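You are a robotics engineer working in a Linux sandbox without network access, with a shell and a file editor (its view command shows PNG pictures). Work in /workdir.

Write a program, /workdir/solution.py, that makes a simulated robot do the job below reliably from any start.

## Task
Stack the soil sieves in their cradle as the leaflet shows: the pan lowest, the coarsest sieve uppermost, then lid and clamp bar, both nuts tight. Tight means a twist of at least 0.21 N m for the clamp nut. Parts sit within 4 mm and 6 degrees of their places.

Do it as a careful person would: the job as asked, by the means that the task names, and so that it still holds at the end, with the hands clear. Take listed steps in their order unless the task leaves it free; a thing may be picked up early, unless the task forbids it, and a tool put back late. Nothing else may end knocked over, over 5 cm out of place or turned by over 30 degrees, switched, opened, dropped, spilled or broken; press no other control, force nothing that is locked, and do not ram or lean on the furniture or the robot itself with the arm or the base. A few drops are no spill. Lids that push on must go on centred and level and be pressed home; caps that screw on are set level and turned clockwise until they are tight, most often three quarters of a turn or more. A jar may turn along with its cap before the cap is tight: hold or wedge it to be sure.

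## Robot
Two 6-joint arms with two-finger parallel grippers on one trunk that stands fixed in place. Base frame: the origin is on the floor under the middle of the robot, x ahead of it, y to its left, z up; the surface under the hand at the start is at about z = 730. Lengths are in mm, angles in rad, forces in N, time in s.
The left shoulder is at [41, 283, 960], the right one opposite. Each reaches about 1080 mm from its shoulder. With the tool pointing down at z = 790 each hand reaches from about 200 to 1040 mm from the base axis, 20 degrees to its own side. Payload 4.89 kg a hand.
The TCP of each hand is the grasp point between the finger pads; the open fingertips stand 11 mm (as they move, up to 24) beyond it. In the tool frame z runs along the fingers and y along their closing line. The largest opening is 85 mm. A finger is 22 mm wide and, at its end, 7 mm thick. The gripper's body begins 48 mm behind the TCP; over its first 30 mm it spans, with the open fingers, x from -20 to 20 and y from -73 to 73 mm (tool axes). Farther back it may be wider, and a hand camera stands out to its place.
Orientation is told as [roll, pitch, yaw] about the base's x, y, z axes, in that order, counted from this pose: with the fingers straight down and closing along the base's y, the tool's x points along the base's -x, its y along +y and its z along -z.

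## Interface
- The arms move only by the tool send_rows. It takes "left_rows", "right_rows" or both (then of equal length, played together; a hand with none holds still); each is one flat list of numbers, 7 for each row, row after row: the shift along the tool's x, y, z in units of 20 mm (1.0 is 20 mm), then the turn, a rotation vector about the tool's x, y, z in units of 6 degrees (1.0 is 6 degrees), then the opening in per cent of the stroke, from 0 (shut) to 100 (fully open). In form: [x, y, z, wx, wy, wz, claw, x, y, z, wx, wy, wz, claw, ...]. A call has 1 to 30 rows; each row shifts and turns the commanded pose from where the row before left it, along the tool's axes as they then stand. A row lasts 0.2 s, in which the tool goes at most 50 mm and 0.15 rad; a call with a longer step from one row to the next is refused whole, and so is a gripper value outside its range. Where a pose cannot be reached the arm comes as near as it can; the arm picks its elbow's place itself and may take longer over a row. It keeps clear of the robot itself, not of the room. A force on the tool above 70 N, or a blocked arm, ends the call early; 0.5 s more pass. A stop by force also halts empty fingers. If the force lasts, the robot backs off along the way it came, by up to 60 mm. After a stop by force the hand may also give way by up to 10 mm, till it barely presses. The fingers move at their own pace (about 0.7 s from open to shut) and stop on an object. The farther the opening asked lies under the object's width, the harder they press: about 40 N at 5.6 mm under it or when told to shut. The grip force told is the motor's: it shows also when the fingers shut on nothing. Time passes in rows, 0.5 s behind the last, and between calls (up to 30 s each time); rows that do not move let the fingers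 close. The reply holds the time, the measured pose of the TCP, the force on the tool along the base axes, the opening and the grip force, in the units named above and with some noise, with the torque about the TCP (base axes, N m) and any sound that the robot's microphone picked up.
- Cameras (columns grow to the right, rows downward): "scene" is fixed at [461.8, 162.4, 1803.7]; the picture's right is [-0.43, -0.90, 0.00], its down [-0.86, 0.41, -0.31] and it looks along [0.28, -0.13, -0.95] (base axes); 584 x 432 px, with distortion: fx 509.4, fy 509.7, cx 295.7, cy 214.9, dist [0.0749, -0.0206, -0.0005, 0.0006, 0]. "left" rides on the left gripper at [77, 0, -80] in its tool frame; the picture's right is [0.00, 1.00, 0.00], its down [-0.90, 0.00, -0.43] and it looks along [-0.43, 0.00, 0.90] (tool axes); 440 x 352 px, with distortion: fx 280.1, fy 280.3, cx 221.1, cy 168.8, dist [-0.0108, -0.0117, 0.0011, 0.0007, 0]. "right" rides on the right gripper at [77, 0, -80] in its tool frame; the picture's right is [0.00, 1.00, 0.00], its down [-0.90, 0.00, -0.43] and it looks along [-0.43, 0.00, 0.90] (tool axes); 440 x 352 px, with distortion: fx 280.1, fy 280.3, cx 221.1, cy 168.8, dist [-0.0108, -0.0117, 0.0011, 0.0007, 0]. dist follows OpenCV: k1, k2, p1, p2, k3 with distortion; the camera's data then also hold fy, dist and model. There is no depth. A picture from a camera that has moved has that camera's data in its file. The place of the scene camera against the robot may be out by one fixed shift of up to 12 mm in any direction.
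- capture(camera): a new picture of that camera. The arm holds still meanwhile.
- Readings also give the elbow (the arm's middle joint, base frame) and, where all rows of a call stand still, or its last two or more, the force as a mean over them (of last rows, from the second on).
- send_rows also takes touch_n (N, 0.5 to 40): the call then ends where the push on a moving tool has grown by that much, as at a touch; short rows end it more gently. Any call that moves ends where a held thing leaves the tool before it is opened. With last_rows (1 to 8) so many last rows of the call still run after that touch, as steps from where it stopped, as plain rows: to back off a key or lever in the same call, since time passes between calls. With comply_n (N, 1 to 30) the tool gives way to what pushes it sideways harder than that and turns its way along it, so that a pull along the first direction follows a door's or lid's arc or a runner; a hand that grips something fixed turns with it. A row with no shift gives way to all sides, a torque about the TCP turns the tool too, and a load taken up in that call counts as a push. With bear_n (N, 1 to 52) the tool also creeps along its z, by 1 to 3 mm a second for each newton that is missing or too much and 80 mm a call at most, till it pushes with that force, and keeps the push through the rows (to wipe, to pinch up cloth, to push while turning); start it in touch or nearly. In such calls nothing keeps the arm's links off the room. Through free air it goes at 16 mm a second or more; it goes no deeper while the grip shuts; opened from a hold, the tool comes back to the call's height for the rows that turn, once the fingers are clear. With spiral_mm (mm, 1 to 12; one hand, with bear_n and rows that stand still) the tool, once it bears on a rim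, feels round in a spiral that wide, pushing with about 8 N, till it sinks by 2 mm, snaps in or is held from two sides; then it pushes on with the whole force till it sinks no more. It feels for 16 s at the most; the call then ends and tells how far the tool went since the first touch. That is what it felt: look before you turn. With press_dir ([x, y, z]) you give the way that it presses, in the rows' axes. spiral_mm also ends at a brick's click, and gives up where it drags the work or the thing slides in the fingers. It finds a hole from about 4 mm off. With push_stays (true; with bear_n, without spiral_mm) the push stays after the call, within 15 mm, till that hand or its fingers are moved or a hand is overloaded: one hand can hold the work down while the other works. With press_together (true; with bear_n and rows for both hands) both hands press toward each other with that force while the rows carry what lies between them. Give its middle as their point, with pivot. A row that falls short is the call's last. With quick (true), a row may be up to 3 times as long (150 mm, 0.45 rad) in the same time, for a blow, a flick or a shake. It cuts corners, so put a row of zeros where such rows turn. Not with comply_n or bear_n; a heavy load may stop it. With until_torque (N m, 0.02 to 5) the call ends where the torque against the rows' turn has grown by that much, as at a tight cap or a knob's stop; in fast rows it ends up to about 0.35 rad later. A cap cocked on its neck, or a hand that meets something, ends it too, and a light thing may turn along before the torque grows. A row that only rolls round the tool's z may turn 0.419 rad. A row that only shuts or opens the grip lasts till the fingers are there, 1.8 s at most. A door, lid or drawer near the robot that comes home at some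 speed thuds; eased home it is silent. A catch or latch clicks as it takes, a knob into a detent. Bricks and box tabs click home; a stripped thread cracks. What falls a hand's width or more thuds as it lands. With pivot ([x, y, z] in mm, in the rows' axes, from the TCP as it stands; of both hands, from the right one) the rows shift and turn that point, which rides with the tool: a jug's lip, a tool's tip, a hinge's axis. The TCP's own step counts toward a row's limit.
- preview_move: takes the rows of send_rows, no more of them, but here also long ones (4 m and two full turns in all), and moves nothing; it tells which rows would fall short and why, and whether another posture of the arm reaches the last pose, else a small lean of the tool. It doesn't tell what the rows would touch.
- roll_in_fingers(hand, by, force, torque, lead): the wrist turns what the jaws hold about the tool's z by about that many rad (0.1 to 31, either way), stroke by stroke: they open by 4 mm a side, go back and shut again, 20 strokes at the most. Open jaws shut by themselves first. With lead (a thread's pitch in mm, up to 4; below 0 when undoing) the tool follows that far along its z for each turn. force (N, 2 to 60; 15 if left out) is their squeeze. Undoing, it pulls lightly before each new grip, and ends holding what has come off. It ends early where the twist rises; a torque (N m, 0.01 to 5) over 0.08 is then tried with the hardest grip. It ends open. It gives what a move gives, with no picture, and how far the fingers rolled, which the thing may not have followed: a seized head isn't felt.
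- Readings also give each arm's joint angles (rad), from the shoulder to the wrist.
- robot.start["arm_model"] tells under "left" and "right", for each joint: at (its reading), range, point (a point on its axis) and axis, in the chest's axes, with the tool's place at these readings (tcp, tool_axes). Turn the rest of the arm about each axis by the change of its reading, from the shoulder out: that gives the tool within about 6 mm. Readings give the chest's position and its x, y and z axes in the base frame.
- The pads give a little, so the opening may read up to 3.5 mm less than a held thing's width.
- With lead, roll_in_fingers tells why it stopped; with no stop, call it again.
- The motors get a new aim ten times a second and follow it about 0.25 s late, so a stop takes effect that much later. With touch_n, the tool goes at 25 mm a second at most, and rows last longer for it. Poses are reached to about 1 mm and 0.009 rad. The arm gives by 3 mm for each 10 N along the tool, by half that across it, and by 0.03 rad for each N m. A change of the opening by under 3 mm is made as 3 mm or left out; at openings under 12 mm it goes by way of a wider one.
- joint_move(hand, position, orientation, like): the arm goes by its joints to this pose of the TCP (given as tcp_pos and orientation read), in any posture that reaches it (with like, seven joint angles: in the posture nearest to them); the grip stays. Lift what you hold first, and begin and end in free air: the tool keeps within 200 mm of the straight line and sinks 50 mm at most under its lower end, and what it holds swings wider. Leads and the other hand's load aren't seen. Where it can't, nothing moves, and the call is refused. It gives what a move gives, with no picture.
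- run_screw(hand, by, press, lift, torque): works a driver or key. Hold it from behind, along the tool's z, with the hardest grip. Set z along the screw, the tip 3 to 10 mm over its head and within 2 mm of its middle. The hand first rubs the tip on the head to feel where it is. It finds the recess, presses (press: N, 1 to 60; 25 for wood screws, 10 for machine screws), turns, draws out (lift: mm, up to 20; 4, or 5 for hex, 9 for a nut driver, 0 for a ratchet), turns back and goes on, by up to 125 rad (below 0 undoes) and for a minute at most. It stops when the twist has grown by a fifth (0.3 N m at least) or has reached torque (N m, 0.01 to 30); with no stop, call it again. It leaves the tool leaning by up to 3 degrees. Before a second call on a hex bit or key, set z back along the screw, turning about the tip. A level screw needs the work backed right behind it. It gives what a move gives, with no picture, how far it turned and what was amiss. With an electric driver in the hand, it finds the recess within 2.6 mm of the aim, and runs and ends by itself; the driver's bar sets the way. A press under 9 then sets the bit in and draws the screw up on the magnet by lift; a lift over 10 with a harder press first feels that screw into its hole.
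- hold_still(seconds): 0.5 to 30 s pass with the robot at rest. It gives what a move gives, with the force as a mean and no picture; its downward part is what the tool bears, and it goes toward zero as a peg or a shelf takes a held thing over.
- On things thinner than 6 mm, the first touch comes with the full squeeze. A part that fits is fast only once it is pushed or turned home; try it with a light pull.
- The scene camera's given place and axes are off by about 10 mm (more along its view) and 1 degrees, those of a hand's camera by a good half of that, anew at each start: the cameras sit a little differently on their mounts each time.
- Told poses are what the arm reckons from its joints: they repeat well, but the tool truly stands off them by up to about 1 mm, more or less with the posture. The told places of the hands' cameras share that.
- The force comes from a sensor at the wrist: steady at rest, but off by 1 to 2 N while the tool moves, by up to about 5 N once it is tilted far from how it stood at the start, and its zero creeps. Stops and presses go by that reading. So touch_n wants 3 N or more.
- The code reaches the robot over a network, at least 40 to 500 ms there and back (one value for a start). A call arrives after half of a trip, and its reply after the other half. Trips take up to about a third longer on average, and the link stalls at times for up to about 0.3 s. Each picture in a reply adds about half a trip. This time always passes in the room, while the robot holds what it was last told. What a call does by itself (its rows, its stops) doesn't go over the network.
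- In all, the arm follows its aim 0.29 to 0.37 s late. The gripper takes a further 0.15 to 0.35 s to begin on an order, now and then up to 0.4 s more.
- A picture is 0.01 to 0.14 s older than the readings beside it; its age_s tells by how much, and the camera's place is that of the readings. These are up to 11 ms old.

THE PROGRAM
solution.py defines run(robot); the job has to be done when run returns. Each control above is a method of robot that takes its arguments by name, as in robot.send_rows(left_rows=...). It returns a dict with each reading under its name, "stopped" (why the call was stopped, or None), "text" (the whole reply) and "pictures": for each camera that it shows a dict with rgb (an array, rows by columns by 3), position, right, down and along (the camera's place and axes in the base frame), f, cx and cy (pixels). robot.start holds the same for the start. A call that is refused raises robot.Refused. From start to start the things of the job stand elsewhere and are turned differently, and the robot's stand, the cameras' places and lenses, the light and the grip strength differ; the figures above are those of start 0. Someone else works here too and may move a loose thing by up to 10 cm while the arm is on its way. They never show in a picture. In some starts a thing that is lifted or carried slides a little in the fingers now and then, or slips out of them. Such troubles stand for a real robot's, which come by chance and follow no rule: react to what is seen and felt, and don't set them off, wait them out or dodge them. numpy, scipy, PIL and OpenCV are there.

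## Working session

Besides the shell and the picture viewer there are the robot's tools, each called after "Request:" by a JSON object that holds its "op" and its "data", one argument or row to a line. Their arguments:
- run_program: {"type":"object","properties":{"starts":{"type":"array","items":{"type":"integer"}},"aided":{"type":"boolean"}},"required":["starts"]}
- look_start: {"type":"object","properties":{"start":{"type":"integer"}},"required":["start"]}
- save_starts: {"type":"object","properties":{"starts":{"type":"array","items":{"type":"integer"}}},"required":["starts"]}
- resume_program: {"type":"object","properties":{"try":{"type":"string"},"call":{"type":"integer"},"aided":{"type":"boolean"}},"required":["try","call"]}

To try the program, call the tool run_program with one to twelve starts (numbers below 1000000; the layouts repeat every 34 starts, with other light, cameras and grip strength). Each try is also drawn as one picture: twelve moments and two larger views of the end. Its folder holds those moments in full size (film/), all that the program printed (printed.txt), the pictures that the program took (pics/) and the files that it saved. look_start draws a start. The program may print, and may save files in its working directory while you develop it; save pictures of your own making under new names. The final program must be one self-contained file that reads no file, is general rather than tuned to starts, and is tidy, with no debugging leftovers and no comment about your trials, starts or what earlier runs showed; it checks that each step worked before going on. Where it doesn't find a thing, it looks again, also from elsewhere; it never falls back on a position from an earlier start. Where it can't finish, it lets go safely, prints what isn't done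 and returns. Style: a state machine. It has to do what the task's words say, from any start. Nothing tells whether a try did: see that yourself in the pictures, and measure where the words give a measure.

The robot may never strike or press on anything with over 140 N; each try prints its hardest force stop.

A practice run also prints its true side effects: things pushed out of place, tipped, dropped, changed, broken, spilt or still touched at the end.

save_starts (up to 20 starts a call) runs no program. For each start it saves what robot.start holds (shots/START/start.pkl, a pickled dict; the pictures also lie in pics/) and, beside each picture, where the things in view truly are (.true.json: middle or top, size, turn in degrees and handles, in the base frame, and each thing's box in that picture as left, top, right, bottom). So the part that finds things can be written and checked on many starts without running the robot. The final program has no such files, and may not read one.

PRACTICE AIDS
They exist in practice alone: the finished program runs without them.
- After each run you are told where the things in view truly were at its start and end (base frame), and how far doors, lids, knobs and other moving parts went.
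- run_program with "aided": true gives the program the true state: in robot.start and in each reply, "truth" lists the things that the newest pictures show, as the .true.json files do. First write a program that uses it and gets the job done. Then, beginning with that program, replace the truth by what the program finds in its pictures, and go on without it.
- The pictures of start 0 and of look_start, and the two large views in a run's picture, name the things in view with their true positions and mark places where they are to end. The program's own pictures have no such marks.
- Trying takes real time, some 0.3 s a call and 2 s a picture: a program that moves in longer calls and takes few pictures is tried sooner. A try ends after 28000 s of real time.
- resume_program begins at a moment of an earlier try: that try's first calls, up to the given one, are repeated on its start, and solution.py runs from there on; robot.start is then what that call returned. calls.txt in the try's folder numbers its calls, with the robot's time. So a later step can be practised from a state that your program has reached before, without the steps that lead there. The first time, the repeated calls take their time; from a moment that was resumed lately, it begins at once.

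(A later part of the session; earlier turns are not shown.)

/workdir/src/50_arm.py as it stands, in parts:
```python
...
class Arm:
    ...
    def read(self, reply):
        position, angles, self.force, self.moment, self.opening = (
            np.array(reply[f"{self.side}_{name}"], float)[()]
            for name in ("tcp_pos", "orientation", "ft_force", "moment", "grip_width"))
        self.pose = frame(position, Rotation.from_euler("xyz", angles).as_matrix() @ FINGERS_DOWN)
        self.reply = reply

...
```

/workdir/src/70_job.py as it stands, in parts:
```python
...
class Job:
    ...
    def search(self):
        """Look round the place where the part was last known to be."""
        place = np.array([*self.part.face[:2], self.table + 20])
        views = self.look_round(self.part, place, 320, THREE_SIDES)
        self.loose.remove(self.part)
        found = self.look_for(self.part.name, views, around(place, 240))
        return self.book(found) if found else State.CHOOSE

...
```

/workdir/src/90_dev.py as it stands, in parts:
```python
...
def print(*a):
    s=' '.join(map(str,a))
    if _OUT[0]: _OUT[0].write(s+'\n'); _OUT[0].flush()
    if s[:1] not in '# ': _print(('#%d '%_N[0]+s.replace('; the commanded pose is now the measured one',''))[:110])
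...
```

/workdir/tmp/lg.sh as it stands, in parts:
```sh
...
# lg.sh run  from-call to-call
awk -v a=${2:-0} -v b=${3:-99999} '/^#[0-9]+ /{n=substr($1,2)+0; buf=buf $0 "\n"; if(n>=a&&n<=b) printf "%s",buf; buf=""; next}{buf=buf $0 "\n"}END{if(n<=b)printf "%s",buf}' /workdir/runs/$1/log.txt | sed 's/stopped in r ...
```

```bash
cd /workdir && cat src/20_shapes.py
```

```text
# ------------------------------------------------------------------ shapes

# What a surface looks like, and which of two neighbouring surfaces is the lighter one.
PIT, DARK, DIM, SHADE, PALE, PAINT, MESH, SCREEN, NOTHING = range(9)
LIGHTER = np.sign(np.subtract.outer(*[np.minimum(np.arange(9), SHADE)] * 2))
LIGHTER[PALE, SHADE], LIGHTER[SHADE, PALE] = 1, -1


@dataclass
class Prism:
    """An upright solid: round (radius) or oblong (half), with round holes (x, y, r)."""
    stuff: int
    low: float
    high: float
    radius: float = 0.0
    half: tuple = ()
    at: tuple = (0.0, 0.0)
    holes: tuple = ()

    def entry(self, eye, rays):
        """How far each ray goes till it enters the solid."""
        def slab(k, a, b):
            step = np.where(np.abs(rays[:, k]) < 1e-9, 1e-9, rays[:, k])
            first, second = (a - eye[k]) / step, (b - eye[k]) / step
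            return np.minimum(first, second), np.maximum(first, second)

        def disc(x, y, radius):
            offset = eye[:2] - (x, y)
            a = np.maximum(rays[:, 0] ** 2 + rays[:, 1] ** 2, 1e-12)
            b = rays[:, :2] @ offset
            square = b * b - a * (offset @ offset - radius ** 2)
            root = np.sqrt(np.maximum(square, 0))
            return np.where(square > 0, (-b - root) / a, np.inf), (-b + root) / a

        spans = [slab(2, self.low, self.high)]
        if self.half:
            spans += [slab(k, self.at[k] - self.half[k], self.at[k] + self.half[k]) for k in (0, 1)]
        else:
            spans.append(disc(*self.at, self.radius))
        near = np.maximum(np.max([s[0] for s in spans], axis=0), 0)
        far = np.min([s[1] for s in spans], axis=0)
        for hole in self.holes:
            enter, leave = disc(*hole)
            near = np.where((near > enter) & (near < leave), leave, near)
        return np.where(near < far, near, np.inf)

    def distance(self, points):
        """Distance of points from the solid, holes not counted; below zero inside."""
        level = points[:, :2] - self.at
        if self.half:
            outside = np.abs(level) - self.half
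        else:
            outside = np.linalg.norm(level, axis=1, keepdims=True) - self.radius
        height = np.maximum(self.low - points[:, 2], points[:, 2] - self.high)
        outside = np.column_stack([outside, height])
        return np.linalg.norm(np.maximum(outside, 0), axis=1) + np.minimum(outside.max(axis=1), 0)


class Shape:
    """Solids, and sample points on the edges that a picture may show of them."""

    def __init__(self, solids, circles=(), lines=(), walls=(), face=0.0, size=0.0):
        self.solids, self.height = solids, max(solid.high for solid in solids)
        self.face, self.size, self.round = face, size, not lines
        self.walls = walls
        points, tangents = [], []
        for x, y, radius, z in circles:
            angles = np.linspace(0, 2 * np.pi, int(20 + 1.6 * radius), endpoint=False)
            points.append((x, y, z) + radius * compass(angles))
            tangents.append(compass(angles + np.pi / 2))
        for a, b in lines:
            a, b = np.array(a, float), np.array(b, float)
            count = int(3 + np.linalg.norm(b - a) / 5)
            points.append(a + np.linspace(0.06, 0.94, count)[:, None] * (b - a))
            tangents.append(np.tile(unit(b - a), (count, 1)))
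        self.points = np.vstack(points or [np.empty((0, 3))])
        self.tangents = np.vstack(tangents or [np.empty((0, 3))])
        self.on_top = np.abs(self.points[:, 2] - face) < 3.1

    @cached_property
    def skin(self):
        """Points all over the solids' rims and walls, for keeping clear of them."""
        points = []
        for solid in self.solids:
            if solid.half:
                x, y = (np.linspace(-h, h, int(2 + h / 4)) for h in solid.half)
                rim = np.array([(a, b, 0) for a in x for b in y if a in (x[0], x[-1]) or b in (y[0], y[-1])])
            else:
                rim = solid.radius * compass(np.linspace(0, 2 * np.pi, int(4 + 0.8 * solid.radius), endpoint=False))
            heights = np.linspace(solid.high, solid.low, int(1.7 + (solid.high - solid.low) / 12))
            points += [rim + (*solid.at, z) for z in heights]
        return np.vstack(points)

    def edges(self, eye):
        """Edge points and their tangents, with the round walls' outlines as seen from the eye."""
        points, tangents = [self.points], [self.tangents]
        for x, y, radius, low, high in self.walls:
            offset = eye[:2] - (x, y)
            spread = np.arccos(min(radius / max(np.linalg.norm(offset), 1e-9), 1))
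            heights = np.linspace(low, high, int(2 + (high - low) / 6))
            for side in (-spread, spread):
                foot = (x, y, 0) + radius * compass(np.arctan2(offset[1], offset[0]) + side)
                points.append(foot + heights[:, None] * UP)
                tangents.append(np.tile(UP, (len(heights), 1)))
        return np.vstack(points), np.vstack(tangents)


@dataclass(eq=False)
class Body:
    """A shape at a pose; match is the share of its edges that the last pictures bore out."""
    shape: Shape
    pose: np.ndarray
    name: str = ""
    match: float = 0.0

    def at(self, pose):
        return Body(self.shape, pose, self.name, self.match)

    @property
    def skin(self):
        return apply(self.pose, self.shape.skin)

    @property
    def face(self):
        """The middle of its top face."""
        return apply(self.pose, UP * self.shape.face)

    @property
    def middle(self):
        return apply(self.pose, UP * self.shape.height / 2)

    def turned_over(self):
        """The same thing in the same place, described with its other side as its top."""
        pose = self.pose @ frame(UP * self.shape.height, turn((np.pi, 0, 0)))
        return Body(TWINS[self.shape], pose, self.name, self.match)

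    def distance(self, points):
        local = apply(inverse(self.pose), points)
        return np.min([solid.distance(local) for solid in self.shape.solids], axis=0)


def distance_from(bodies, points):
    return np.min([body.distance(points) for body in bodies], axis=0)


def first_hit(bodies, eye, rays):
    """Distance and stuff of what each ray meets first."""
    depth = np.full(len(rays), np.inf)
    stuff = np.full(len(rays), NOTHING)
    for body in bodies:
        local_eye, local_rays = apply(inverse(body.pose), eye), rays @ body.pose[:3, :3]
        for solid in body.shape.solids:
            entry = solid.entry(local_eye, local_rays)
            stuff[entry < depth] = solid.stuff
            depth = np.minimum(depth, entry)
    return depth, stuff


def oblong(half_x, half_y, z):
    corners = [(sx * half_x, sy * half_y, z) for sx, sy in ((1, 1), (-1, 1), (-1, -1), (1, -1))]
    return list(zip(corners, corners[1:] + corners[:1]))


@lru_cache(maxsize=None)
def fingers_shape(opening):
    """The fingers and their links in the tool frame, a little oversize."""
    tip = finger_reach(opening)
    solids = []
    for side in (-1, 1):
        solids.append(Prism(SCREEN, tip - 40, tip + 1, half=(12.5, 5.5), at=(0, side * (opening / 2 + 4))))
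        solids.append(Prism(SCREEN, tip - 40, tip - 8, half=(11, 5), at=(0, side * (opening / 2 + 11))))
        solids.append(Prism(SCREEN, tip - 80, tip - 32, half=(21, 22), at=(0, side * (opening / 2 + 13))))
    return Shape(solids)


def finger_reach(opening):
    """How far the fingertips stand beyond the TCP; they swing on links of 57 mm."""
    return float(np.sqrt(57.2 ** 2 - (opening / 2 - 5) ** 2) - 32.2)


PALM = Shape([Prism(SCREEN, -80, -48, half=(21, 74)), Prism(SCREEN, -200, -58, 45),
              Prism(SCREEN, -112, -60, half=(33, 22), at=(70, 0)),
              Prism(SCREEN, -125, -74, half=(17, 20), at=(-47, 0))])

POST_X, POST_RADIUS, POST_TOP, PLATE_TOP = 66.0, 4.0, 195.0, 12.0
POSTS = ((-POST_X, 0.0), (POST_X, 0.0))
SKIRT, PITCH = 6.0, 22.0
BAR_HOLES = ((-POST_X, 0, 5.0), (0, 0, 10.6), (POST_X, 0, 5.0))

CRADLE = Shape(
    [Prism(PALE, 2, PLATE_TOP, half=(85, 55)), Prism(DARK, PLATE_TOP, 17.7, 45.9, holes=((0, 0, 41),))]
    + [Prism(PALE, PLATE_TOP, POST_TOP, POST_RADIUS, at=at) for at in POSTS],
    circles=[(0, 0, 45.9, 17.7), (0, 0, 45.9, PLATE_TOP), (0, 0, 40.4, 17.7), (0, 0, 41.7, PLATE_TOP)]
    + [(*at, 2.9, POST_TOP) for at in POSTS],
    lines=oblong(84.1, 53.8, PLATE_TOP),
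    walls=[(*at, 3.85, 20, 190) for at in POSTS], face=15, size=100)
PAN = Shape(
    [Prism(SHADE, 0, 21.9, 40, holes=((0, 0, 37),)), Prism(PALE, 21.9, 22, 40, holes=((0, 0, 37),)),
     Prism(PALE, 0, 3.5, 38)],
    circles=[(0, 0, 40, 21.9), (0, 0, 40, 0), (0, 0, 37.1, 21.1), (0, 0, 37.1, 3.5)],
    walls=[(0, 0, 40, 2, 20)], face=22, size=40)
SIEVE = Shape(
    [Prism(PAINT, SKIRT, 28, 39.8, holes=((0, 0, 37),)), Prism(PAINT, 2, 7, 36.5, holes=((0, 0, 33.7),)),
     Prism(PAINT, SKIRT, 7, 38, holes=((0, 0, 33.7),)), Prism(MESH, 2, 2.4, 34), Prism(PAINT, 0, 2, 34.7)],
    circles=[(0, 0, 39.8, 27.9), (0, 0, 39.8, SKIRT), (0, 0, 37, 27), (0, 0, 33.7, 2.4), (0, 0, 34.7, 0)],
    walls=[(0, 0, 39.9, 8, 26)], face=28, size=40)
LID = Shape(
    [Prism(PALE, SKIRT, 11, 39.7), Prism(PALE, 0, SKIRT, 35), Prism(PALE, 11, 27, 9), Prism(PALE, 27, 29, 7)],
    circles=[(0, 0, 39.7, 10.9), (0, 0, 39.7, SKIRT), (0, 0, 9, 11), (0, 0, 9, 27), (0, 0, 7, 29)],
    walls=[(0, 0, 9, 13, 26)], face=11, size=40)
BAR = Shape(
    [Prism(PALE, 0, 12, half=(82, 17), holes=BAR_HOLES)],
    circles=[(*hole, 12) for hole in BAR_HOLES],
    lines=oblong(82.1, 17.1, 12) + oblong(82, 17, 0), face=12, size=82)
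NUT = Shape(
    [Prism(DARK, 5.8, 15.9, 15), Prism(DIM, 15.9, 16, 15), Prism(PIT, 16, 16.1, 4.6), Prism(DARK, 0, 5.8, 9)],
    circles=[(0, 0, 14.7, 15.9), (0, 0, 15.1, 5.8), (0, 0, 4.6, 15.4), (0, 0, 9, 0)],
    walls=[(0, 0, 15.1, 8, 14), (0, 0, 9, 1, 5)], face=16, size=15)

# The round parts as they look when they have fallen on their heads.
UPTURNED = {
    PAN: Shape([Prism(SHADE, 0, 21.9, 40), Prism(PALE, 21.9, 22, 40)],
               circles=[(0, 0, 40, 21.9), (0, 0, 40, 0)], walls=[(0, 0, 40, 2, 20)], face=22, size=40),
    SIEVE: Shape([Prism(PAINT, 0, 22, 39.8), Prism(PAINT, 22, 28, 35.7, holes=((0, 0, 33.5),)),
                  Prism(MESH, 22, 25.8, 34.5)],
                 circles=[(0, 0, 39.8, 22), (0, 0, 39.8, 0), (0, 0, 35.7, 27.6), (0, 0, 33.5, 28), (0, 0, 33.5, 25.8)],
                 walls=[(0, 0, 39.9, 2, 20)], face=25, size=40),
    LID: Shape([Prism(PALE, 18, 23, 39.7), Prism(PALE, 23, 29, 35), Prism(PALE, 0, 18, 9)],
               circles=[(0, 0, 39.7, 18), (0, 0, 39.7, 23), (0, 0, 35, 29)], face=26, size=40),
    NUT: Shape([Prism(DARK, 0, 10.1, 15), Prism(DIM, 10.1, 10.2, 15), Prism(DARK, 10.2, 15.9, 9),
                Prism(DIM, 15.9, 16, 9), Prism(PIT, 16, 16.1, 4.6)],
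               circles=[(0, 0, 15, 10.1), (0, 0, 14.7, 0), (0, 0, 9, 15.9), (0, 0, 9, 10.3), (0, 0, 4.6, 15.6)],
               walls=[(0, 0, 15.1, 2, 8), (0, 0, 9, 11, 15)], face=13, size=15)}
UPRIGHT = {upturned: shape for shape, upturned in UPTURNED.items()}
TWINS = {**UPTURNED, **UPRIGHT}


def shape_of(name):
    return {"cradle": CRADLE, "pan": PAN, "lid": LID, "bar": BAR, "nut": NUT}.get(name, SIEVE)
```

```bash
cd /workdir && sed -n 1,132p runs/027_start37/log.txt | sed 's/stopped in row [0-9]* ([a-z]* hand)//; s/  */ /g' | cut -c1-170
```

```text
#0 t31 c2 l survey -> CALIBRATE 
#30 t81 c3 r calibrate -> TAKE_STOCK cradle [762.8 -47.9 730. ] t0.0 y140 m0.86 mounts [ 1.2 0. -6.3] [ -2.9 4.6 -11.8]
#69 t81 c28 r take_stock -> CHOOSE gre(675,332)0.87 yel(723,-236)0.87 blu(811,159)0.85 red(908,-476)0.84 ora(929,-229)0.84 pur(682,155)0.87 bar(913,302)0.95 pan(819,274)0
#69 t62 c0 l choose -> INSPECT ======== pan
 seen pan: [819.6 274.5 737.6] t0.2 y0 m0.77 (2 views)
#71 t126 c2 l inspect -> GRASP 
 grip [819.6 274.4 759.7] t0.2 y0 rel tilt 0 twist 1 slack 154 gap 14
 seen pan: [819.6 274.4 737.6] t0.1 y0 m0.76 (3 views)
 feel_in True off [ 0.3 -0.2 0.2] w79.4 F[0.2 0.2 0.6]
#77 t140 c2 l grasp -> CARRY held [ -0.3 0.3 -22.4] t0.4 y-0 m0.71 w79.4
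 climb at [656.8 58.1 808.7]
#86 t152 c1 l carry -> LINE_UP goal [763.1 -48.2 764.4] t0.0 y-0 twist 24 slack 81
 base cradle shift [-0.2 -0. -0. ] m0.94
#92 t152 c1 l line_up -> SET_DOWN held [ -0.3 0.1 -22.3] t0.3 y-0 m0.79 w79.4
 ! #95 [763.1 -48.3 764. ] F[0.6 0.3 0.3] w79.4: : touch
 height -0.3 off [ 0.2 -0.2] F[0.6 0.3 0.3]
#93 t160 c0 l set_down -> CHECK 
 seen pan: [762.9 -48.2 741.9] t0.3 y-0 m0.70 (3 views)
#97 t179 c4 r check -> CHOOSE cradle [763. -48. 730.] t0.0 y139 m0.81
#110 t179 c0 r choose -> INSPECT ======== yellow sieve
 seen yellow sieve: [ 722.8 -243.2 737.5] t12.0 y1 m0.91 (2 views)
#110 t190 c2 r inspect -> GRASP 
 grip [ 722.7 -238.4 760. ] t12.0 y1 rel tilt 0 twist -7 slack 227 gap 48
 seen yellow sieve: [ 722.9 -243.1 737.5] t11.9 y2 m0.91 (3 views)
 feel_in True off [-0.8 0.4 -0.2] w78.4 F[ 0. -0.8 0.9]
#116 t205 c2 r grasp -> CARRY held [ 0.9 0.1 -23.3] t0.4 y1 m0.94 w78.4
 climb at [ 801.8 -192.9 807.5]
#126 t216 c1 r carry -> LINE_UP goal [762.1 -48.2 781.3] t0.0 y9 twist -9 slack 131
 base pan shift [-0.6 -0.2 0. ] m0.87
#132 t216 c1 r line_up -> SET_DOWN held [ 0.9 0.2 -28.8] t0.5 y1 m0.90 w78.4
 ! #137 [760.9 -48.6 786.3] F[0.2 0.4 0.6] w78.4: : touch
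 height -0.5 off [-0.5 0.2] F[0.2 0.4 0.6]
#133 t224 c0 r set_down -> CHECK 
 seen yellow sieve: [761.7 -48. 758.5] t0.3 y10 m0.93 (3 views)
#139 t241 c4 l check -> CHOOSE cradle [762.8 -47.9 730. ] t0.0 y140 m0.90
#151 t241 c0 l choose -> INSPECT ======== blue sieve
 seen blue sieve: [810.7 158.8 738.2] t0.1 y0 m0.94 (2 views)
#151 t255 c2 l inspect -> GRASP 
 grip [810.7 158.8 761.2] t0.1 y-15 rel tilt 0 twist -5 slack 132 gap 52
 seen blue sieve: [810.7 158.7 738.3] t0.0 y0 m0.90 (3 views)
 feel_in True off [-0.4 -0.5 0.5] w79.4 F[0.4 0.1 0.7]
#157 t270 c2 l grasp -> CARRY held [ 0.2 -0. -23.9] t0.3 y15 m0.85 w79.4
 climb at [837.8 82. 808. ]
#167 t279 c1 l carry -> LINE_UP goal [762.6 -47.9 803.9] t0.0 y5 twist 29 slack 79
 base yellow sieve shift [-0.5 -0.1 0. ] m0.92
#172 t279 c1 l line_up -> SET_DOWN held [ 0.2 0.2 -23.5] t0.2 y15 m0.90 w79.4
 ! #175 [761.4 -47.9 803.8] F[ 0.5 -0.1 0.9] w79.4: : touch
 height 0.3 off [0.4 0.4] F[ 0.5 -0.1 0.9]
#173 t286 c0 l set_down -> CHECK 
 seen blue sieve: [761.4 -47.7 780.4] t0.2 y19 m0.86 (3 views)
#177 t304 c3 r check -> CHOOSE cradle [762.9 -48. 730. ] t0.0 y139 m0.82
#189 t304 c0 r choose -> INSPECT ======== red sieve
 seen red sieve: [ 907.6 -476.7 737.9] t0.3 y-0 m0.92 (2 views)
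#189 t316 c2 r inspect -> GRASP 
 grip [ 907.7 -476.8 760.9] t0.3 y-15 rel tilt 0 twist -2 slack 76 gap 35
 seen red sieve: [ 907.6 -476.7 737.9] t0.2 y-0 m0.90 (3 views)
 feel_in True off [ 0.3 -0.8 0.8] w79.4 F[-0.3 -0.6 0.3]
#195 t330 c2 r grasp -> CARRY held [ -0.4 0.2 -24.2] t0.3 y15 m0.86 w79.4
 climb at [ 801.7 -192.9 808.3]
#204 t343 c1 r carry -> LINE_UP goal [763.3 -48.1 826.2] t0.0 y10 twist -9 slack 124
 base blue sieve shift [-0.1 -0.1 -0. ] m0.90
#210 t343 c1 r line_up -> SET_DOWN held [ -0.4 0.2 -24.1] t0.2 y15 m0.88 w79.4
 ! #213 [761.6 -47.4 825.7] F[0.2 0.6 0.8] w79.4: : touch
 height -0.4 off [-0.1 0.5] F[0.2 0.6 0.8]
#211 t350 c0 r set_down -> CHECK 
 seen red sieve: [760.7 -47.4 802.4] t0.2 y25 m0.94 (3 views)
#215 t368 c3 l check -> CHOOSE cradle [762.5 -47.9 730. ] t0.0 y140 m0.89
#227 t368 c0 l choose -> INSPECT ======== green sieve
 seen green sieve: [675.2 331.2 738.1] t0.5 y0 m0.85 (2 views)
#227 t380 c2 l inspect -> GRASP 
 grip [675.3 331.4 761.1] t0.5 y0 rel tilt 0 twist -4 slack 308 gap 60
 seen green sieve: [675.3 331.3 738.1] t0.4 y0 m0.86 (3 views)
 feel_in True off [-0.3 -0.1 0.5] w78.8 F[1.1 0.7 3.1]
#232 t394 c2 l grasp -> CARRY held [ 0.6 0.1 -23.5] t0.8 y0 m0.86 w78.8
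 climb at [801.3 97. 808. ]
#242 t405 c1 l carry -> LINE_UP goal [762. -48.1 847.5] t0.0 y-0 twist 24 slack 73
 base red sieve shift [-0.3 0. 0. ] m0.93
#248 t405 c1 l line_up -> SET_DOWN held [ 0.6 0.1 -27.8] t0.7 y0 m0.83 w78.4
 ! #253 [760.4 -46.9 851.8] F[1.3 0. 0.6] w78.4: : touch
 height 0.0 off [0.5 0.5] F[1.3 0. 0.6]
#249 t413 c0 l set_down -> CHECK 
 seen green sieve: [761. -46.7 824.1] t0.4 y-1 m0.85 (3 views)
#255 t431 c4 r check -> CHOOSE cradle [763. -48.1 730. ] t0.0 y139 m0.84
#267 t431 c0 r choose -> INSPECT ======== orange sieve
 seen orange sieve: [ 929.3 -234.5 735.9] t10.5 y0 m0.93 (2 views)
#267 t445 c2 r inspect -> GRASP 
 grip [ 929.4 -230.3 758.6] t10.5 y0 rel tilt 0 twist -6 slack 24 gap 58
 seen orange sieve: [ 929.4 -234.4 735.9] t10.4 y0 m0.89 (3 views)
 feel_in True off [-0.4 0.9 0.2] w79.4 F[ 0.7 -0.2 2.3]
#273 t460 c2 r grasp -> CARRY held [ 0.6 0. -23.1] t0.5 y-0 m0.85 w79.4
 climb at [ 869. -154.2 807.4]
#283 t470 c1 r carry -> LINE_UP goal [762.4 -48.3 869.1] t0.0 y9 twist -9 slack 117
 base green sieve shift [-0.1 0.1 -0. ] m0.88
#289 t470 c1 r line_up -> SET_DOWN held [ 0.6 0.3 -23. ] t0.5 y-0 m0.85 w79.4
 ! #292 [760.1 -47.2 869.1] F[ 0.1 -0.2 0. ] w79.4: : touch
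 height 0.1 off [-0.2 -0.2] F[ 0.1 -0.2 0. ]
#290 t477 c0 r set_down -> CHECK 
 seen orange sieve: [760.1 -46.7 846.4] t0.7 y10 m0.93 (3 views)
#294 t494 c3 l check -> CHOOSE cradle [762.6 -47.9 730. ] t0.0 y140 m0.89
#306 t494 c0 l choose -> INSPECT ======== purple sieve
 seen purple sieve: [683. 155.3 737.6] t0.3 y0 m0.84 (2 views)
#306 t506 c2 l inspect -> GRASP 
 grip [683. 155.2 760.7] t0.3 y-15 rel tilt 0 twist -3 slack 251 gap 68
 seen purple sieve: [683. 155.3 737.7] t0.1 y0 m0.82 (3 views)
 feel_in True off [0.5 0.5 0.5] w79.1 F[0.7 0.2 0.1]
#312 t522 c2 l grasp -> CARRY held [ -0.2 0. -23.3] t0.5 y15 m0.75 w79.1
 climb at [801.4 97. 807.6]
#323 t532 c1 l carry -> LINE_UP goal [762.8 -48. 891.3] t0.0 y-25 twist -1 slack 63
 base orange sieve shift [-0.4 0.2 0. ] m0.89
#329 t532 c1 l line_up -> SET_DOWN held [ -0.1 -0. -28.5] t0.4 y15 m0.69 w78.4
 ! #332 [760.1 -46.3 897.2] F[0.9 0.1 0.9] w78.4: : touch
 height 0.7 off [0.3 0.3] F[0.9 0.1 0.9]
#330 t538 c0 l set_down -> CHECK 
 seen purple sieve: [760.4 -46.2 867.5] t0.3 y-10 m0.87 (3 views)
#334 t556 c4 r check -> CHOOSE cradle [763. -48. 730.] t0.0 y139 m0.86
#346 t556 c0 r choose -> INSPECT ======== purple sieve
 seen purple sieve: [760.3 -46.2 867.4] t0.2 y-10 m0.85 (2 views)
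#346 t567 c2 r inspect -> GRASP 
 grip [760.3 -46.3 890.5] t0.2 y20 rel tilt 0 twist 1 slack 113 gap 4
 seen purple sieve: [760.3 -46.2 867.5] t0.2 y-10 m0.84 (3 views)
 feel_in True off [0.2 0.3 0.6] w78.4 F[-0.4 0.2 0.6]
#352 t581 c2 r grasp -> CARRY held [ -0.3 0. -23.5] t0.1 y-30 m0.74 w78.4
#361 t585 c0 r carry -> LINE_UP goal [763.4 -48. 891.5] t0.0 y-1 twist -19 slack 111
 base orange sieve shift [-0.1 0.6 -0. ] m0.91
#363 t585 c1 r line_up -> SET_DOWN held [ -0.3 0. -22.8] t0.1 y-30 m0.70 w78.4
 ! #366 [761.1 -45.8 891.3] F[-0.4 0.2 0.3] w78.4: : touch
 height 0.5 off [0.4 0.5] F[-0.4 0.2 0.3]
#364 t592 c0 r set_down -> CHECK 
 seen purple sieve: [760.7 -45.4 867.6] t0.4 y-30 m0.85 (3 views)
#368 t601 c4 r check -> CHOOSE cradle [763. -48. 730.] t0.0 y139 m0.87
#376 t601 c0 r choose -> INSPECT ======== purple sieve
 seen purple sieve: [760.7 -45.6 867.4] t0.4 y-30 m0.86 (2 views)
```

```bash
cd /workdir && cat src/10_geometry.py src/50_arm.py src/60_planning.py
```

```text
"""Stack the soil sieves in their cradle and clamp them down.

The job is run by a state machine (class Job).  Things are found in the hand
cameras' pictures and measured by fitting their outlines; every grip and every
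set-down is checked by feel and by eye before the next step begins.
Lengths are in mm, angles in rad, forces in N; poses are 4 x 4 matrices.
"""
from collections import Counter
from dataclasses import dataclass, field
from enum import Enum, auto
from functools import cached_property, lru_cache
from itertools import product

import cv2
import numpy as np
from scipy.spatial.transform import Rotation

# ---------------------------------------------------------------- geometry

UP = np.array([0.0, 0.0, 1.0])
FINGERS_DOWN = np.diag([-1.0, 1.0, -1.0])


def unit(v):
    return v / np.maximum(np.linalg.norm(v, axis=-1, keepdims=True), 1e-12)


def turn(vector):
    return Rotation.from_rotvec(vector).as_matrix()


def turn_between(a, b):
    """Rotation vector that takes the axes a to the axes b, in their common frame."""
    return Rotation.from_matrix(b[:3, :3] @ a[:3, :3].T).as_rotvec()


def frame(position=(0, 0, 0), axes=np.eye(3)):
    pose = np.eye(4)
    pose[:3, :3] = axes
    pose[:3, 3] = position
    return pose


def inverse(pose):
    return frame(-pose[:3, :3].T @ pose[:3, 3], pose[:3, :3].T)


def apply(pose, points):
    return np.asarray(points, float) @ pose[:3, :3].T + pose[:3, 3]


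def moved(pose, shift=(0, 0, 0), rotation=(0, 0, 0)):
    """The pose shifted and turned about its own origin, along the base axes."""
    return frame(pose[:3, 3] + shift, turn(rotation) @ pose[:3, :3])


def lean(axis):
    """The shortest turn that takes the vertical to this axis."""
    side = np.cross(UP, axis)
    return turn(unit(side) * np.arctan2(np.linalg.norm(side), axis[2]))


def tilt_of(pose):
    return float(np.arccos(np.clip(pose[2, 2], -1, 1)))


def yaw_of(pose):
    level = lean(pose[:3, 2]).T @ pose[:3, :3]
    return float(np.arctan2(level[1, 0], level[0, 0]))


def wrap(angle, period=2 * np.pi):
    return (angle + period / 2) % period - period / 2


def compass(angle):
    return np.stack([np.cos(angle), np.sin(angle), np.zeros_like(angle, float)], -1)


def apart(a, b):
    """Level distance between two poses."""
    return float(np.linalg.norm(a[:2, 3] - b[:2, 3]))


def tool_pose(position, yaw, axis=UP):
    """Tool pose with the fingers pointing against the axis."""
    return frame(position, lean(axis) @ turn(UP * yaw) @ FINGERS_DOWN)


def backed(pose, distance):
    """The tool pose drawn back along the fingers."""
    return pose @ frame(UP * -distance)


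def tool_yaw(pose):
    return yaw_of(pose @ frame(axes=FINGERS_DOWN))


# -------------------------------------------------------------------- arms

STROKE = 85.0
WRIST_RADIUS = 55.0
MOST_TWIST = np.radians(160)
LOW_WAY = 56.0


class Arm:
    """One arm: its readings, its reach, and moves between poses in the base frame."""

    def __init__(self, robot, side):
        self.robot, self.side = robot, side
        self.outward = 1 if side == "left" else -1
        self.camera = Camera()
        self.read(robot.start)
        self.claw = min(100 * self.opening / STROKE, 100.0)
        self.aim = self.pose
        self.eye = apply(inverse(self.pose), robot.start["pictures"][side]["position"])
        self.measure(robot.start)

    def measure(self, start):
        """Take the lengths of the links from the arm's model."""
        model = start["arm_model"][self.side]
        chest = frame(start["chest position"], np.array(start["chest axes"]).T)
        base, _, _, elbow, wrist, bend, flange = apply(chest, model["point"])
        hinge, along = np.array(model["axis"][1]), np.array(model["tool_axes"][2])
        centre = flange + along * ((bend - flange) @ along)
        upper = elbow - base
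        self.base = base
        self.hand_length = float(np.linalg.norm(centre - apply(chest, model["tcp"])))
        self.offset = float((centre - base) @ hinge)
        self.link = float((centre - wrist) @ unit(np.cross(along, hinge)))
        self.full_stretch = float(np.linalg.norm(upper - hinge * (upper @ hinge)) + np.linalg.norm(wrist - elbow))

    def read(self, reply):
        position, angles, self.force, self.moment, self.opening = (
            np.array(reply[f"{self.side}_{name}"], float)[()]
            for name in ("tcp_pos", "orientation", "ft_force", "moment", "grip_width"))
        self.pose = frame(position, Rotation.from_euler("xyz", angles).as_matrix() @ FINGERS_DOWN)
        self.reply = reply

    # What the arm can reach.

    def heading(self, pose):
        """Compass direction in which the arm stretches to this pose."""
        centre = pose[:3, 3] - pose[:3, 2] * self.hand_length - self.base
        return float(np.arctan2(centre[1], centre[0]) - np.arcsin(self.offset / max(np.hypot(*centre[:2]), 200)))

    def wrist(self, pose):
        """The three joints of the wrist at this pose, from the hand toward the elbow."""
        hinge = compass(np.array(self.heading(pose) + np.pi / 2))
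        first = pose[:3, 3] - pose[:3, 2] * self.hand_length
        second = first - self.link * unit(np.cross(pose[:3, 2], hinge))
        return np.array([first, second, second - hinge * self.offset])

    def limb(self, pose):
        """Points along the wrist and the forearm at this pose."""
        joints = self.wrist(pose)
        back = self.base - joints[2]
        rise = np.arccos(min(np.linalg.norm(back) / self.full_stretch, 1))
        forearm = turn(unit(np.cross(back, UP)) * rise) @ unit(back)
        return np.vstack([joints, (joints[1:] + joints[:-1]) / 2, joints[2] + np.outer((60, 120, 180, 240), forearm)])

    def slack(self, pose):
        """How much farther than this pose the arm could stretch."""
        return self.full_stretch - float(np.linalg.norm(self.wrist(pose)[2] - self.base))

    def twist(self, pose):
        """The wrist's turn at this pose, zero with the camera toward the shoulder."""
        return wrap(tool_yaw(pose) - self.heading(pose))

    def reaches(self, pose, spare=6.0):
        return self.slack(pose) > spare and abs(self.twist(pose)) < MOST_TWIST

    def drawn_in(self, pose, spare=15.0):
        """The pose, brought toward the shoulder if it is too far out."""
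        while self.slack(pose) < spare:
            pose = moved(pose, -5 * compass(np.array(self.heading(pose))))
        return pose

    def viewpoint(self, target, bearing, slant, distance):
        """Tool pose from which the camera, looking along the bearing, sees the target past the fingers."""
        ahead = compass(np.array(bearing))
        tilt = slant - np.radians(15)
        pose = tool_pose(np.zeros(3), bearing, UP * np.cos(tilt) - ahead * np.sin(tilt))
        eye = target + distance * (UP * np.cos(slant) - ahead * np.sin(slant))
        return moved(pose, eye - apply(pose, self.eye))

    def path(self, start, goal, pace, turn_pace=0.13):
        """Poses on the straight way to the goal; the wrist never turns through its stop."""
        yaws = [self.heading(p) + self.twist(p) for p in (start, goal)]
        tilting = 2 * np.linalg.norm(goal[:3, 2] - start[:3, 2]) / np.linalg.norm(goal[:3, 2] + start[:3, 2])
        swing = np.hypot(tilting, yaws[1] - yaws[0])
        count = int(np.ceil(max(np.linalg.norm(goal[:3, 3] - start[:3, 3]) / pace, swing / turn_pace, 1e-3)))
        return [tool_pose(start[:3, 3] * (1 - s) + goal[:3, 3] * s, yaws[0] * (1 - s) + yaws[1] * s,
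                          -unit(start[:3, 2] * (1 - s) + goal[:3, 2] * s))
                for s in np.arange(1, count + 1) / count]

    def through(self, goals, pace, turn_pace=0.13):
        poses = [goals[0]]
        for goal in goals[1:]:
            poses += self.path(poses[-1], goal, pace, turn_pace)
        return poses

    # Moving.  Rows count from the commanded pose, which is kept track of as the aim.

    def play(self, poses, **options):
        """Send the rows that lead through the poses.  True where the call ran to its end."""
        poses, rows = [self.aim, *poses], []
        for before, after in zip(poses, poses[1:]):
            step = inverse(before) @ after
            rows += [*step[:3, 3] / 20, *turn_between(np.eye(4), step) / np.radians(6), self.claw]
        self.read(self.robot.send_rows(**{f"{self.side}_rows": [float(v) for v in rows]}, **options))
        stopped = bool(self.reply["stopped"])
        self.aim = min(self.through(poses, 0.25, 0.002), key=self.miss) if stopped else poses[-1]
        push = np.linalg.norm(self.force)
        astray = self.miss(self.aim) > 6 + 0.4 * push
        if astray or "is now the measured one" in self.reply["text"]:
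            self.aim = self.pose
        elif push < 4 and np.linalg.norm(poses[-1][:3, 3] - poses[0][:3, 3]) > 30:
            self.aim = moved(self.aim, 0.3 * (self.pose - self.aim)[:3, 3], 0.3 * turn_between(self.aim, self.pose))
        return not (stopped or astray)

    def miss(self, pose):
        """How far the tool stands from the pose, its turn included."""
        return np.linalg.norm((self.pose - pose)[:3, 3]) + 40 * np.linalg.norm((self.pose - pose)[:3, :3])

    def go(self, *goals, pace=45.0, **options):
        """Move through the goals in straight lines.  True where the last one was reached."""
        poses = self.through([self.aim, *goals], pace)
        return all(self.play(poses[k:k + 30], **options) for k in range(1, len(poses), 30))

    def settle(self, goal):
        """Take out what the last move has left between the tool and the goal."""
        for _ in range(2):
            shift, rotation = (goal - self.pose)[:3, 3], turn_between(self.pose, goal)
            if np.linalg.norm(shift @ goal[:3, :2]) > 0.6 or np.linalg.norm(rotation) > 0.008:
                self.go(moved(self.aim, shift, rotation))

    def grip(self, opening):
        self.claw = float(np.clip(100 * opening / STROKE, 0, 100))
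        self.play([self.aim])
        return self.opening

    def feel_in(self, grip, width):
        """Bring the open fingers from before a thing to the grip, and shut them; True if they hold that width."""
        if not self.go(backed(grip, 24), pace=10):
            return False
        self.settle(backed(grip, 24))
        if not self.go(backed(self.aim, -24), pace=4, touch_n=4):
            if apply(inverse(self.pose), grip[:3, 3])[2] > 8:
                return False
            self.go(backed(self.aim, 1.5), pace=2)
        return -4 < self.grip(0) - width < 3.5

    def rest(self, seconds=0.5):
        self.read(self.robot.hold_still(seconds=seconds))

    def look(self):
        picture = self.robot.capture(camera=self.side)["pictures"][self.side]
        return View(picture, self.camera, self.pose, self.opening)


class Room:
    """What an arm has to keep clear of: the table and the things on it."""

    def __init__(self, arm, table, bodies, opening, load=None):
        self.arm, self.table = arm, table
        self.points = np.vstack([body.skin for body in bodies] + [np.zeros((1, 3))])
        self.tall = self.points[self.points[:, 2] > self.points[:, 2].max() - 100]
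        self.solids = [Body(PALM, np.eye(4)), Body(fingers_shape(opening), np.eye(4))]
        self.solids += [load] if load else []
        self.skin = np.vstack([body.skin for body in self.solids])

    def gap(self, pose, above=0.0):
        """The least distance of the hand, its load and the wrist from all that stands above this height."""
        gap = np.linalg.norm(self.tall[:, None] - self.arm.limb(pose), axis=2).min() - WRIST_RADIUS
        local = apply(inverse(pose), self.points[self.points[:, 2] >= above])
        local = local[(np.linalg.norm(local[:, :2], axis=1) < 150) & (local[:, 2] < 100)]
        return min([gap] + [body.distance(local).min() for body in self.solids if len(local)])

    def height(self, pose):
        """How high above the table the lowest point of the hand and its load is."""
        return float(apply(pose, self.skin)[:, 2].min() - self.table)

    def raised(self, pose, height):
        return self.arm.drawn_in(moved(pose, UP * max(height - self.height(pose), 0)))

    def route(self, goal):
        """Waypoints to the goal: the lowest way that passes well clear of all things; None if no way is clear."""
        arm, ways = self.arm, []
        least = min(0.0, self.gap(arm.aim) - 2)
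        wanted = max(min(18.0, self.gap(arm.aim) - 2, self.gap(goal) - 2), least)
        for height in (LOW_WAY, 75, 130, POST_TOP + 22, POST_TOP + 60):
            way = [self.raised(arm.aim, height), self.raised(goal, height), goal]
            gap = min(self.gap(pose) for pose in arm.through([arm.aim, *way], 25, 0.25))
            if gap >= wanted:
                return way
            ways.append((gap, way))
        gap, way = max(ways, key=lambda entry: entry[0])
        return way if gap >= least else None


# ---------------------------------------------------------------- planning

FINGER_HALF_WIDTH = 11.0
LEAFLET_FOOT, LEAFLET_LEAN = 985.0, 0.36


@dataclass(frozen=True)
class Hold:
    """How a part is taken; heights count from its underside."""
    width: float       # between the pads
    opening: float     # of the fingers before and after
    middle: float      # height of the place that the pads press
    depth: float       # how far the fingertips pass that place
    floor: float       # least height of the fingertips
    sight: float       # camera distance for measuring the part
    hover: float = 0   # height over its seat from which it is lined up
    entry: float = 0   # height over its seat from which it is felt in


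HOLDS = {PAN: Hold(80, 85, 16, 7, 7.5, 170, 22, 10), SIEVE: Hold(80, 85, 18, 8, 8.5, 170, 22, 10),
         LID: Hold(18, 40, 21, 7, 12.5, 170, 22, 10), BAR: Hold(34, 52, 7, 6, 0, 200, 38, 29),
         NUT: Hold(30, 50, 11, 6, 1, 145, 20, 10),
         UPTURNED[PAN]: Hold(80, 85, 14, 9, 3, 170), UPTURNED[SIEVE]: Hold(80, 85, 14, 9, 3, 170),
         UPTURNED[LID]: Hold(80, 85, 20.5, 10, 3, 170), UPTURNED[NUT]: Hold(30, 50, 6.5, 5, 1, 145)}


def overreach(pose, subject, table):
    """How far the hand passes into the place where the leaflet may stand behind the subject."""
    foot = max(LEAFLET_FOOT, subject.skin[:, 0].max() + 24)
    points = apply(pose, PALM.skin)
    return max(float(np.max(points[:, 0] - LEAFLET_LEAN * (points[:, 2] - table))) - foot, 0.0)


def fingertips(opening):
    """The outer corners of the fingertips in the tool frame."""
    return np.array(list(product((-FINGER_HALF_WIDTH, FINGER_HALF_WIDTH), (-opening / 2 - 7, opening / 2 + 7),
                                 [finger_reach(opening)])))


def on_rim(part):
    return part.shape.round and tilt_of(part.pose) > 1


def grips(part):
    """Tool poses that take the part by its sides, each with its awkwardness.

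    The tool may pitch about the closing line, as far as a right angle where the part stands on its rim;
    on the bar it may also lean a little across that line.
    """
    hold, round_part = HOLDS[part.shape], part.shape.round
    tips = np.vstack([fingertips(hold.width), fingertips(hold.opening)]) - UP * finger_reach(hold.width)
    lowest = part.skin[:, 2].min() + 1
    most, floor = (90, -np.inf) if on_rim(part) and part.shape is not LID else (45, hold.floor)
    for yaw, pitch, roll in product(range(0, 360, 15 if round_part else 180), range(-most, most + 1, 5),
                                    [0] if round_part else range(-12, 13, 3)):
        axes = Rotation.from_euler("ZXY", (yaw, roll, pitch), degrees=True).as_matrix() @ FINGERS_DOWN
        local = frame(UP * hold.middle, axes)
        pose = part.pose @ local
        depth = min(hold.depth, (apply(local, tips)[:, 2].min() - floor) / max(-local[2, 2], 0.1),
                    (apply(pose, tips)[:, 2].min() - lowest) / max(-pose[2, 2], 0.1))
        if depth - hold.width / 2 * abs(axes[2, 1]) > (3 if round_part else -1):
            yield (abs(pitch) + 3 * abs(roll) + 2 * (hold.depth - depth),
                   pose @ frame(UP * (depth - finger_reach(hold.width))))


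def straight_grip(part, spin):
    """Tool pose that takes the part along its axis."""
    hold = HOLDS[part.shape]
    height = hold.middle - hold.depth + finger_reach(hold.width)
    return part.pose @ frame(UP * height, turn(UP * spin) @ FINGERS_DOWN)


def choose_grip(room, part, approach, shunned=()):
    """The handiest grip that the arm reaches clear of other things; None if there is none."""
    arm, options = room.arm, []
    for cost, pose in grips(part):
        ends = (pose, backed(pose, approach))
        if all(arm.reaches(end, 4) for end in ends) and apply(pose, PALM.skin)[:, 2].min() > room.table + 25:
            cost += 6 * abs(arm.twist(pose)) + 20 * np.arccos(-pose[2, 2]) + 0.5 * max(20 - arm.slack(pose), 0)
            cost += 25 * sum(np.linalg.norm(turn_between(pose, other)) < 0.2 for other in shunned)
            options.append((cost + 3 * overreach(pose, part, room.table), ends))
    best, least = None, np.inf
    for cost, ends in sorted(options, key=lambda option: option[0]):
        if cost > least:
            break
        gap = min(map(room.gap, ends))
        cost += 3 * max(12 - gap, 0)
        if gap > 0 and cost < least:
            best, least = ends[0], cost
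    return best


def behind(bar, heading, opening):
    """Tool pose with both fingertips just behind the bar, and the level direction away from the robot."""
    ahead = unit(np.cross(bar.pose[:3, 0], UP))
    ahead *= np.copysign(1, ahead @ compass(np.array(heading)))
    section = apply(bar.pose, list(product([0], (-17, 17), (0, 12))))
    edge = max(section, key=lambda corner: corner @ (ahead + 0.2 * UP))
    pose = tool_pose(edge + 7 * (ahead - UP), np.arctan2(ahead[1], ahead[0]), unit(UP - 0.4 * ahead))
    return pose @ frame((-FINGER_HALF_WIDTH, 0, -finger_reach(opening))), ahead


def squared(held):
    """The held part as the pads set it: midway between them and square to them."""
    across = held.pose[:3, 1] if not held.shape.round else unit(np.cross(held.pose[:3, 2], (1, 0, 0)))
    middle = frame(UP * HOLDS[held.shape].middle)
    pose = moved(held.pose @ middle, rotation=np.cross(across, (0, np.sign(across[1]), 0)))
    pose[1, 3] = 0
    return held.at(pose @ inverse(middle))


def righted(held, share):
    """The held part turned toward the tool's axis by this share of its slant."""
    axis = held.pose[:3, 2]
    return held.at(moved(held.pose, rotation=unit(np.cross(UP, axis)) * np.arccos(np.clip(-axis[2], -1, 1)) * share))


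def tool_for(held, seat, spin):
    """The tool pose that has the held part on the seat; a slight slant is left to the seat to take out."""
    held = righted(held, float(-held.pose[2, 2] > np.cos(0.03)))
    return seat @ frame(axes=turn(UP * spin)) @ inverse(held.pose)


def choose_placing(room, held, seats, rise):
    """The handiest tool pose that puts the held part on one of the seats from straight above."""
    arm, options = room.arm, []
    for seat in seats:
        for spin in np.radians(range(0, 360, 5 if held.shape.round else 180)):
            pose = tool_for(held, seat, spin)
            way = [moved(pose, UP * height) for height in np.linspace(0, rise, int(2 + rise / 40))]
            if all(arm.reaches(step, 3) for step in way) and apply(pose, PALM.skin)[:, 2].min() > room.table + 25:
                gap = min(room.gap(step, seat[2, 3] + SKIRT + 4) for step in way)
                cost = 3 * abs(arm.twist(pose)) - min(gap, 25) + 0.5 * max(20 - arm.slack(way[-1]), 0)
                options += [(cost, pose)] if gap > 5 and room.gap(pose) > -2 else []
    return min(options, key=lambda option: option[0])[1] if options else None


def seated_from(pose, held, seat):
    """The tool pose nearest to this one that has the held part on the seat."""
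    spin = yaw_of(pose @ held.pose) - yaw_of(seat)
    return tool_for(held, seat, spin if held.shape.round else np.pi * np.round(spin / np.pi))


def towed(cradle, end, way):
    """The cradle's poses as the post at one end is drawn along a straight way; the rest trails behind."""
    post, yaw, poses = apply(cradle.pose, (end * POST_X, 0, 0)), yaw_of(cradle.pose), []
    count = int(np.ceil(np.linalg.norm(way) / 10))
    for k in range(1, count + 1):
        yaw += end * np.cross(compass(np.array(yaw)), way / count)[2] / 175
        poses.append(frame(post + way * k / count - end * POST_X * compass(np.array(yaw)), turn(UP * yaw)))
    return poses


def other_post(cradle, end):
    return Body(Shape([Prism(PALE, PLATE_TOP, POST_TOP, POST_RADIUS, at=(-end * POST_X, 0))]), cradle.pose)


def post_grip(cradle, end, yaw):
    """Tool pose that takes a post low down, from the robot's side."""
    axis = UP * np.cos(0.84) - compass(np.array(yaw)) * np.sin(0.84)
    return tool_pose(apply(cradle.pose, (end * POST_X, 0, 57)) + 6 * axis, yaw, axis)
```

```bash
cd /workdir && cat > tmp/c25.py <<'EOF'
import re,sys,glob,numpy as np
np.set_printoptions(precision=2,suppress=True,linewidth=200)
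num=lambda s:np.array([float(x) for x in re.findall(r'-?\d+\.?\d*',s)])
steps=[];shifts=[]
for pat in sys.argv[1:]:
  for f in sorted(glob.glob('runs/%s_*/log.txt'%pat)):
    L=open(f).read().split('\n'); off={}; sh={}; last=None; miss=0
    for i,l in enumerate(L):
        m=re.search(r'base (.*) shift \[(.*)\]',l)
        if m: last=num(m[2])[:2]
        if 'set_down -> LINE_UP' in l: miss+=1
        if ' check -> ' in l and L[i-1].strip().startswith('seen') and 'NO' not in L[i-1]:
            c=num(re.search(r'cradle \[(.*?)\]',l)[1]); m=re.search(r'seen (.*?): \[(.*?)\]',L[i-1])
            if m[1] not in('nut',): off[m[1]]=(num(m[2])-c)[:2]; sh[m[1]]=last
    names=[n for n in ('pan','yellow sieve','blue sieve','red sieve','green sieve','orange sieve','purple sieve','lid') if n in off]
    o=np.array([[0,0]]+[off[n] for n in names])
    print(f.split('/')[1],'miss',miss,np.linalg.norm(o[1:],axis=1), 'bar',off.get('bar'))
    if len(names)==8: steps.append(np.diff(o,axis=0)); shifts.append([sh[n] for n in names])
steps=np.array(steps); shifts=np.array(shifts)
print('mean step',steps.mean(0).T,'\nsd',steps.std(0).T,'\nmax',np.linalg.norm(steps,axis=2).max(0))
print('mean shift',shifts.mean(0).T,'\nsd',shifts.std(0).T)
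for k in (0,1): print('slope',np.polyfit(shifts[:,1:7,k].ravel(),steps[:,1:7,k].ravel(),1),np.corrcoef(shifts[:,1:7,k].ravel(),steps[:,1:7,k].ravel())[0,1])
EOF
python3 tmp/c25.py 019 026 027
```

```text
026_start0 miss 0 [0.61 1.25 0.99 1.49 2.11 2.12 2.65 2.  ] bar [ 0. -1.]
026_start11 miss 0 [0.32 0.63 1.1  1.08 1.1  1.77 2.   2.48] bar [-0.1  0.2]
026_start13 miss 8 [0.28 1.1  0.81 0.73 0.86 1.53 1.42 1.56] bar [ 0.3 -0.3]
026_start17 miss 0 [0.3  0.72 1.12 1.03 1.63 2.31 2.75 2.38] bar [ 0.5 -0.9]
026_start19 miss 0 [0.51 0.5  0.32 0.51 0.58 1.34 1.02 1.3 ] bar [-0.1 -1.3]
026_start2 miss 0 [0.36 0.6  0.45 0.4  0.57 1.34 1.17 0.58] bar [ 1.1 -0.1]
026_start20 miss 3 [0.58 0.86 0.63 0.61 0.85 1.61 1.75 1.78] bar [0.5 0.2]
026_start22 miss 0 [0.54 1.   0.82 1.57 1.12 1.4  1.48 0.73] bar [-0.5 -1. ]
026_start4 miss 1 [0.36 0.73 0.32 0.22 0.42 0.42 0.99 1.36] bar [ 0.4 -0.7]
026_start7 miss 0 [0.   0.14 0.22 0.92 0.41 0.54 0.41 0.61] bar [ 0.1 -0.1]
026_start8 miss 0 [0.95 0.86 1.58 1.43 1.92 2.   2.33 2.18] bar [ 0.1 -0.1]
026_start9 miss 0 [0.72 0.4  0.9  1.13 1.75 1.64 1.61 1.5 ] bar [ 0.7 -0.4]
027_start35 miss 8 [0.32 0.41 0.3  0.5  1.61 1.9  0.22 0.36] bar [-0.5 -0.3]
027_start36 miss 0 [0.1  0.22 1.24 1.7  2.3  2.43 2.12 1.63] bar [-0.5 -0.5]
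027_start37 miss 0 [0.22 1.1  1.53 1.87 2.44 2.77 3.75] bar None
027_start39 miss 0 [0.61 1.02 1.3  2.11 2.06 1.98 1.63 1.94] bar [ 0.1 -0.6]
027_start4 miss 7 [0.64 0.82 1.3  1.93 1.68 1.56 2.66 2.79] bar [ 0.4 -0.5]
027_start40 miss 4 [0.61 0.89 1.14 1.61 1.17 0.94 0.3  1.1 ] bar [0.  0.6]
027_start41 miss 0 [1.03 1.04 0.54 0.54 1.48 1.91 2.01 1.71] bar [0.6 0.2]
027_start43 miss 0 [0.5  0.63 1.02 0.22 0.58 0.67 0.67 0.32] bar [0.9 0.1]
027_start44 miss 0 [0.3  1.28 1.3  1.81 2.02 2.77 2.89 2.55] bar [-0.1 -0.4]
027_start46 miss 8 [0.5  0.81 0.71 0.76 1.53 1.61 2.2  1.68] bar [-0.1 -0.9]
027_start51 miss 0 [0.22 0.54 0.63 0.7  1.52 2.02 2.41 2.97] bar [ 0.4 -0.1]
027_start53 miss 0 [0.54 0.92 1.17 1.7  1.92 2.6  2.94 2.55] bar [ 0.  -0.8]
mean step [[ 0.15 -0.31 -0.1  -0.32 -0.19 -0.43 -0.14  0.13]
 [ 0.02 -0.03  0.21 -0.22  0.21  0.07 -0.06  0.01]] 
sd [[0.36 0.35 0.45 0.45 0.41 0.35 0.44 0.37]
 [0.36 0.44 0.33 0.4  0.48 0.47 0.5  0.36]] 
max [1.03 1.21 1.02 1.22 1.43 1.35 2.06 0.92]
mean shift [[-0.11 -0.49 -0.29 -0.5  -0.23 -0.43 -0.32 -0.44]
 [ 0.27 -0.15  0.26 -0.07  0.28 -0.07  0.21 -0.  ]] 
sd [[0.35 0.21 0.23 0.21 0.21 0.28 0.23 0.21]
 [0.42 0.28 0.29 0.27 0.22 0.22 0.45 0.21]]
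slope [ 0.4 -0.1] 0.23884273704088477
slope [ 0.56 -0.01] 0.41761558480317257
```

```bash
cd /workdir && for r in runs/027_*; do echo "== $r"; grep -E "NO \[|None|none|SET_ASIDE|UPTURNED|False|-> SEARCH|-> DRAW_CRADLE|RAKE|RECOVER|^[A-Z_]+: |~" $r/log.txt | sed 's/  */ /g' | cut -c1-130 | head -24; done
```

```text
== runs/027_start35
#71 t84 c0 r choose -> DRAW_CRADLE ======== pan
#452 t733 c0 r set_down -> SET_ASIDE 
== runs/027_start36
#68 t82 c0 r choose -> DRAW_CRADLE ======== pan
#432 t735 c2 l grasp -> SET_ASIDE held [ -0.2 -0.4 -25.2] t0.1 y0 m0.73 w35.0
== runs/027_start37
== runs/027_start39
#67 t97 c0 r choose -> DRAW_CRADLE ======== pan
== runs/027_start4
#65 t97 c0 r choose -> DRAW_CRADLE ======== pan
#112 t214 c0 l choose -> DRAW_CRADLE ======== pan
CARRY: stopped in row 5 (left hand): the held thing left the tool; the commanded pose is now the measured one
#261 t513 c0 l recover -> SEARCH 
#607 t1194 c0 r set_down -> SET_ASIDE 
== runs/027_start40
#67 t92 c0 r choose -> DRAW_CRADLE ======== pan
 seen blue sieve: NO [197, 200, 204]
#200 t365 c1 l grasp -> SEARCH 
== runs/027_start41
#70 t78 c0 r choose -> DRAW_CRADLE ======== pan
#117 t178 c0 l choose -> DRAW_CRADLE ======== pan
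CARRY: stopped in row 8 (left hand): the held thing left the tool; the commanded pose is now the measured one
#339 t542 c0 l recover -> SEARCH 
 ~ ['heard: thud']
CARRY: stopped in row 7 (left hand): the held thing left the tool; the commanded pose is now the measured one
#447 t717 c0 l recover -> SEARCH 
CARRY: stopped in row 7 (left hand): the held thing left the tool; the commanded pose is now the measured one
#552 t886 c0 l recover -> SEARCH 
== runs/027_start43
#69 t107 c0 r choose -> DRAW_CRADLE ======== pan
#120 t234 c0 r choose -> DRAW_CRADLE ======== pan
== runs/027_start44
== runs/027_start46
== runs/027_start51
#68 t87 c0 r choose -> DRAW_CRADLE ======== pan
#117 t194 c0 l choose -> DRAW_CRADLE ======== pan
== runs/027_start53
#68 t99 c0 r choose -> DRAW_CRADLE ======== pan
 seen nut: NO [698, 701, 705]
#701 t1330 c1 r grasp -> SEARCH 
```

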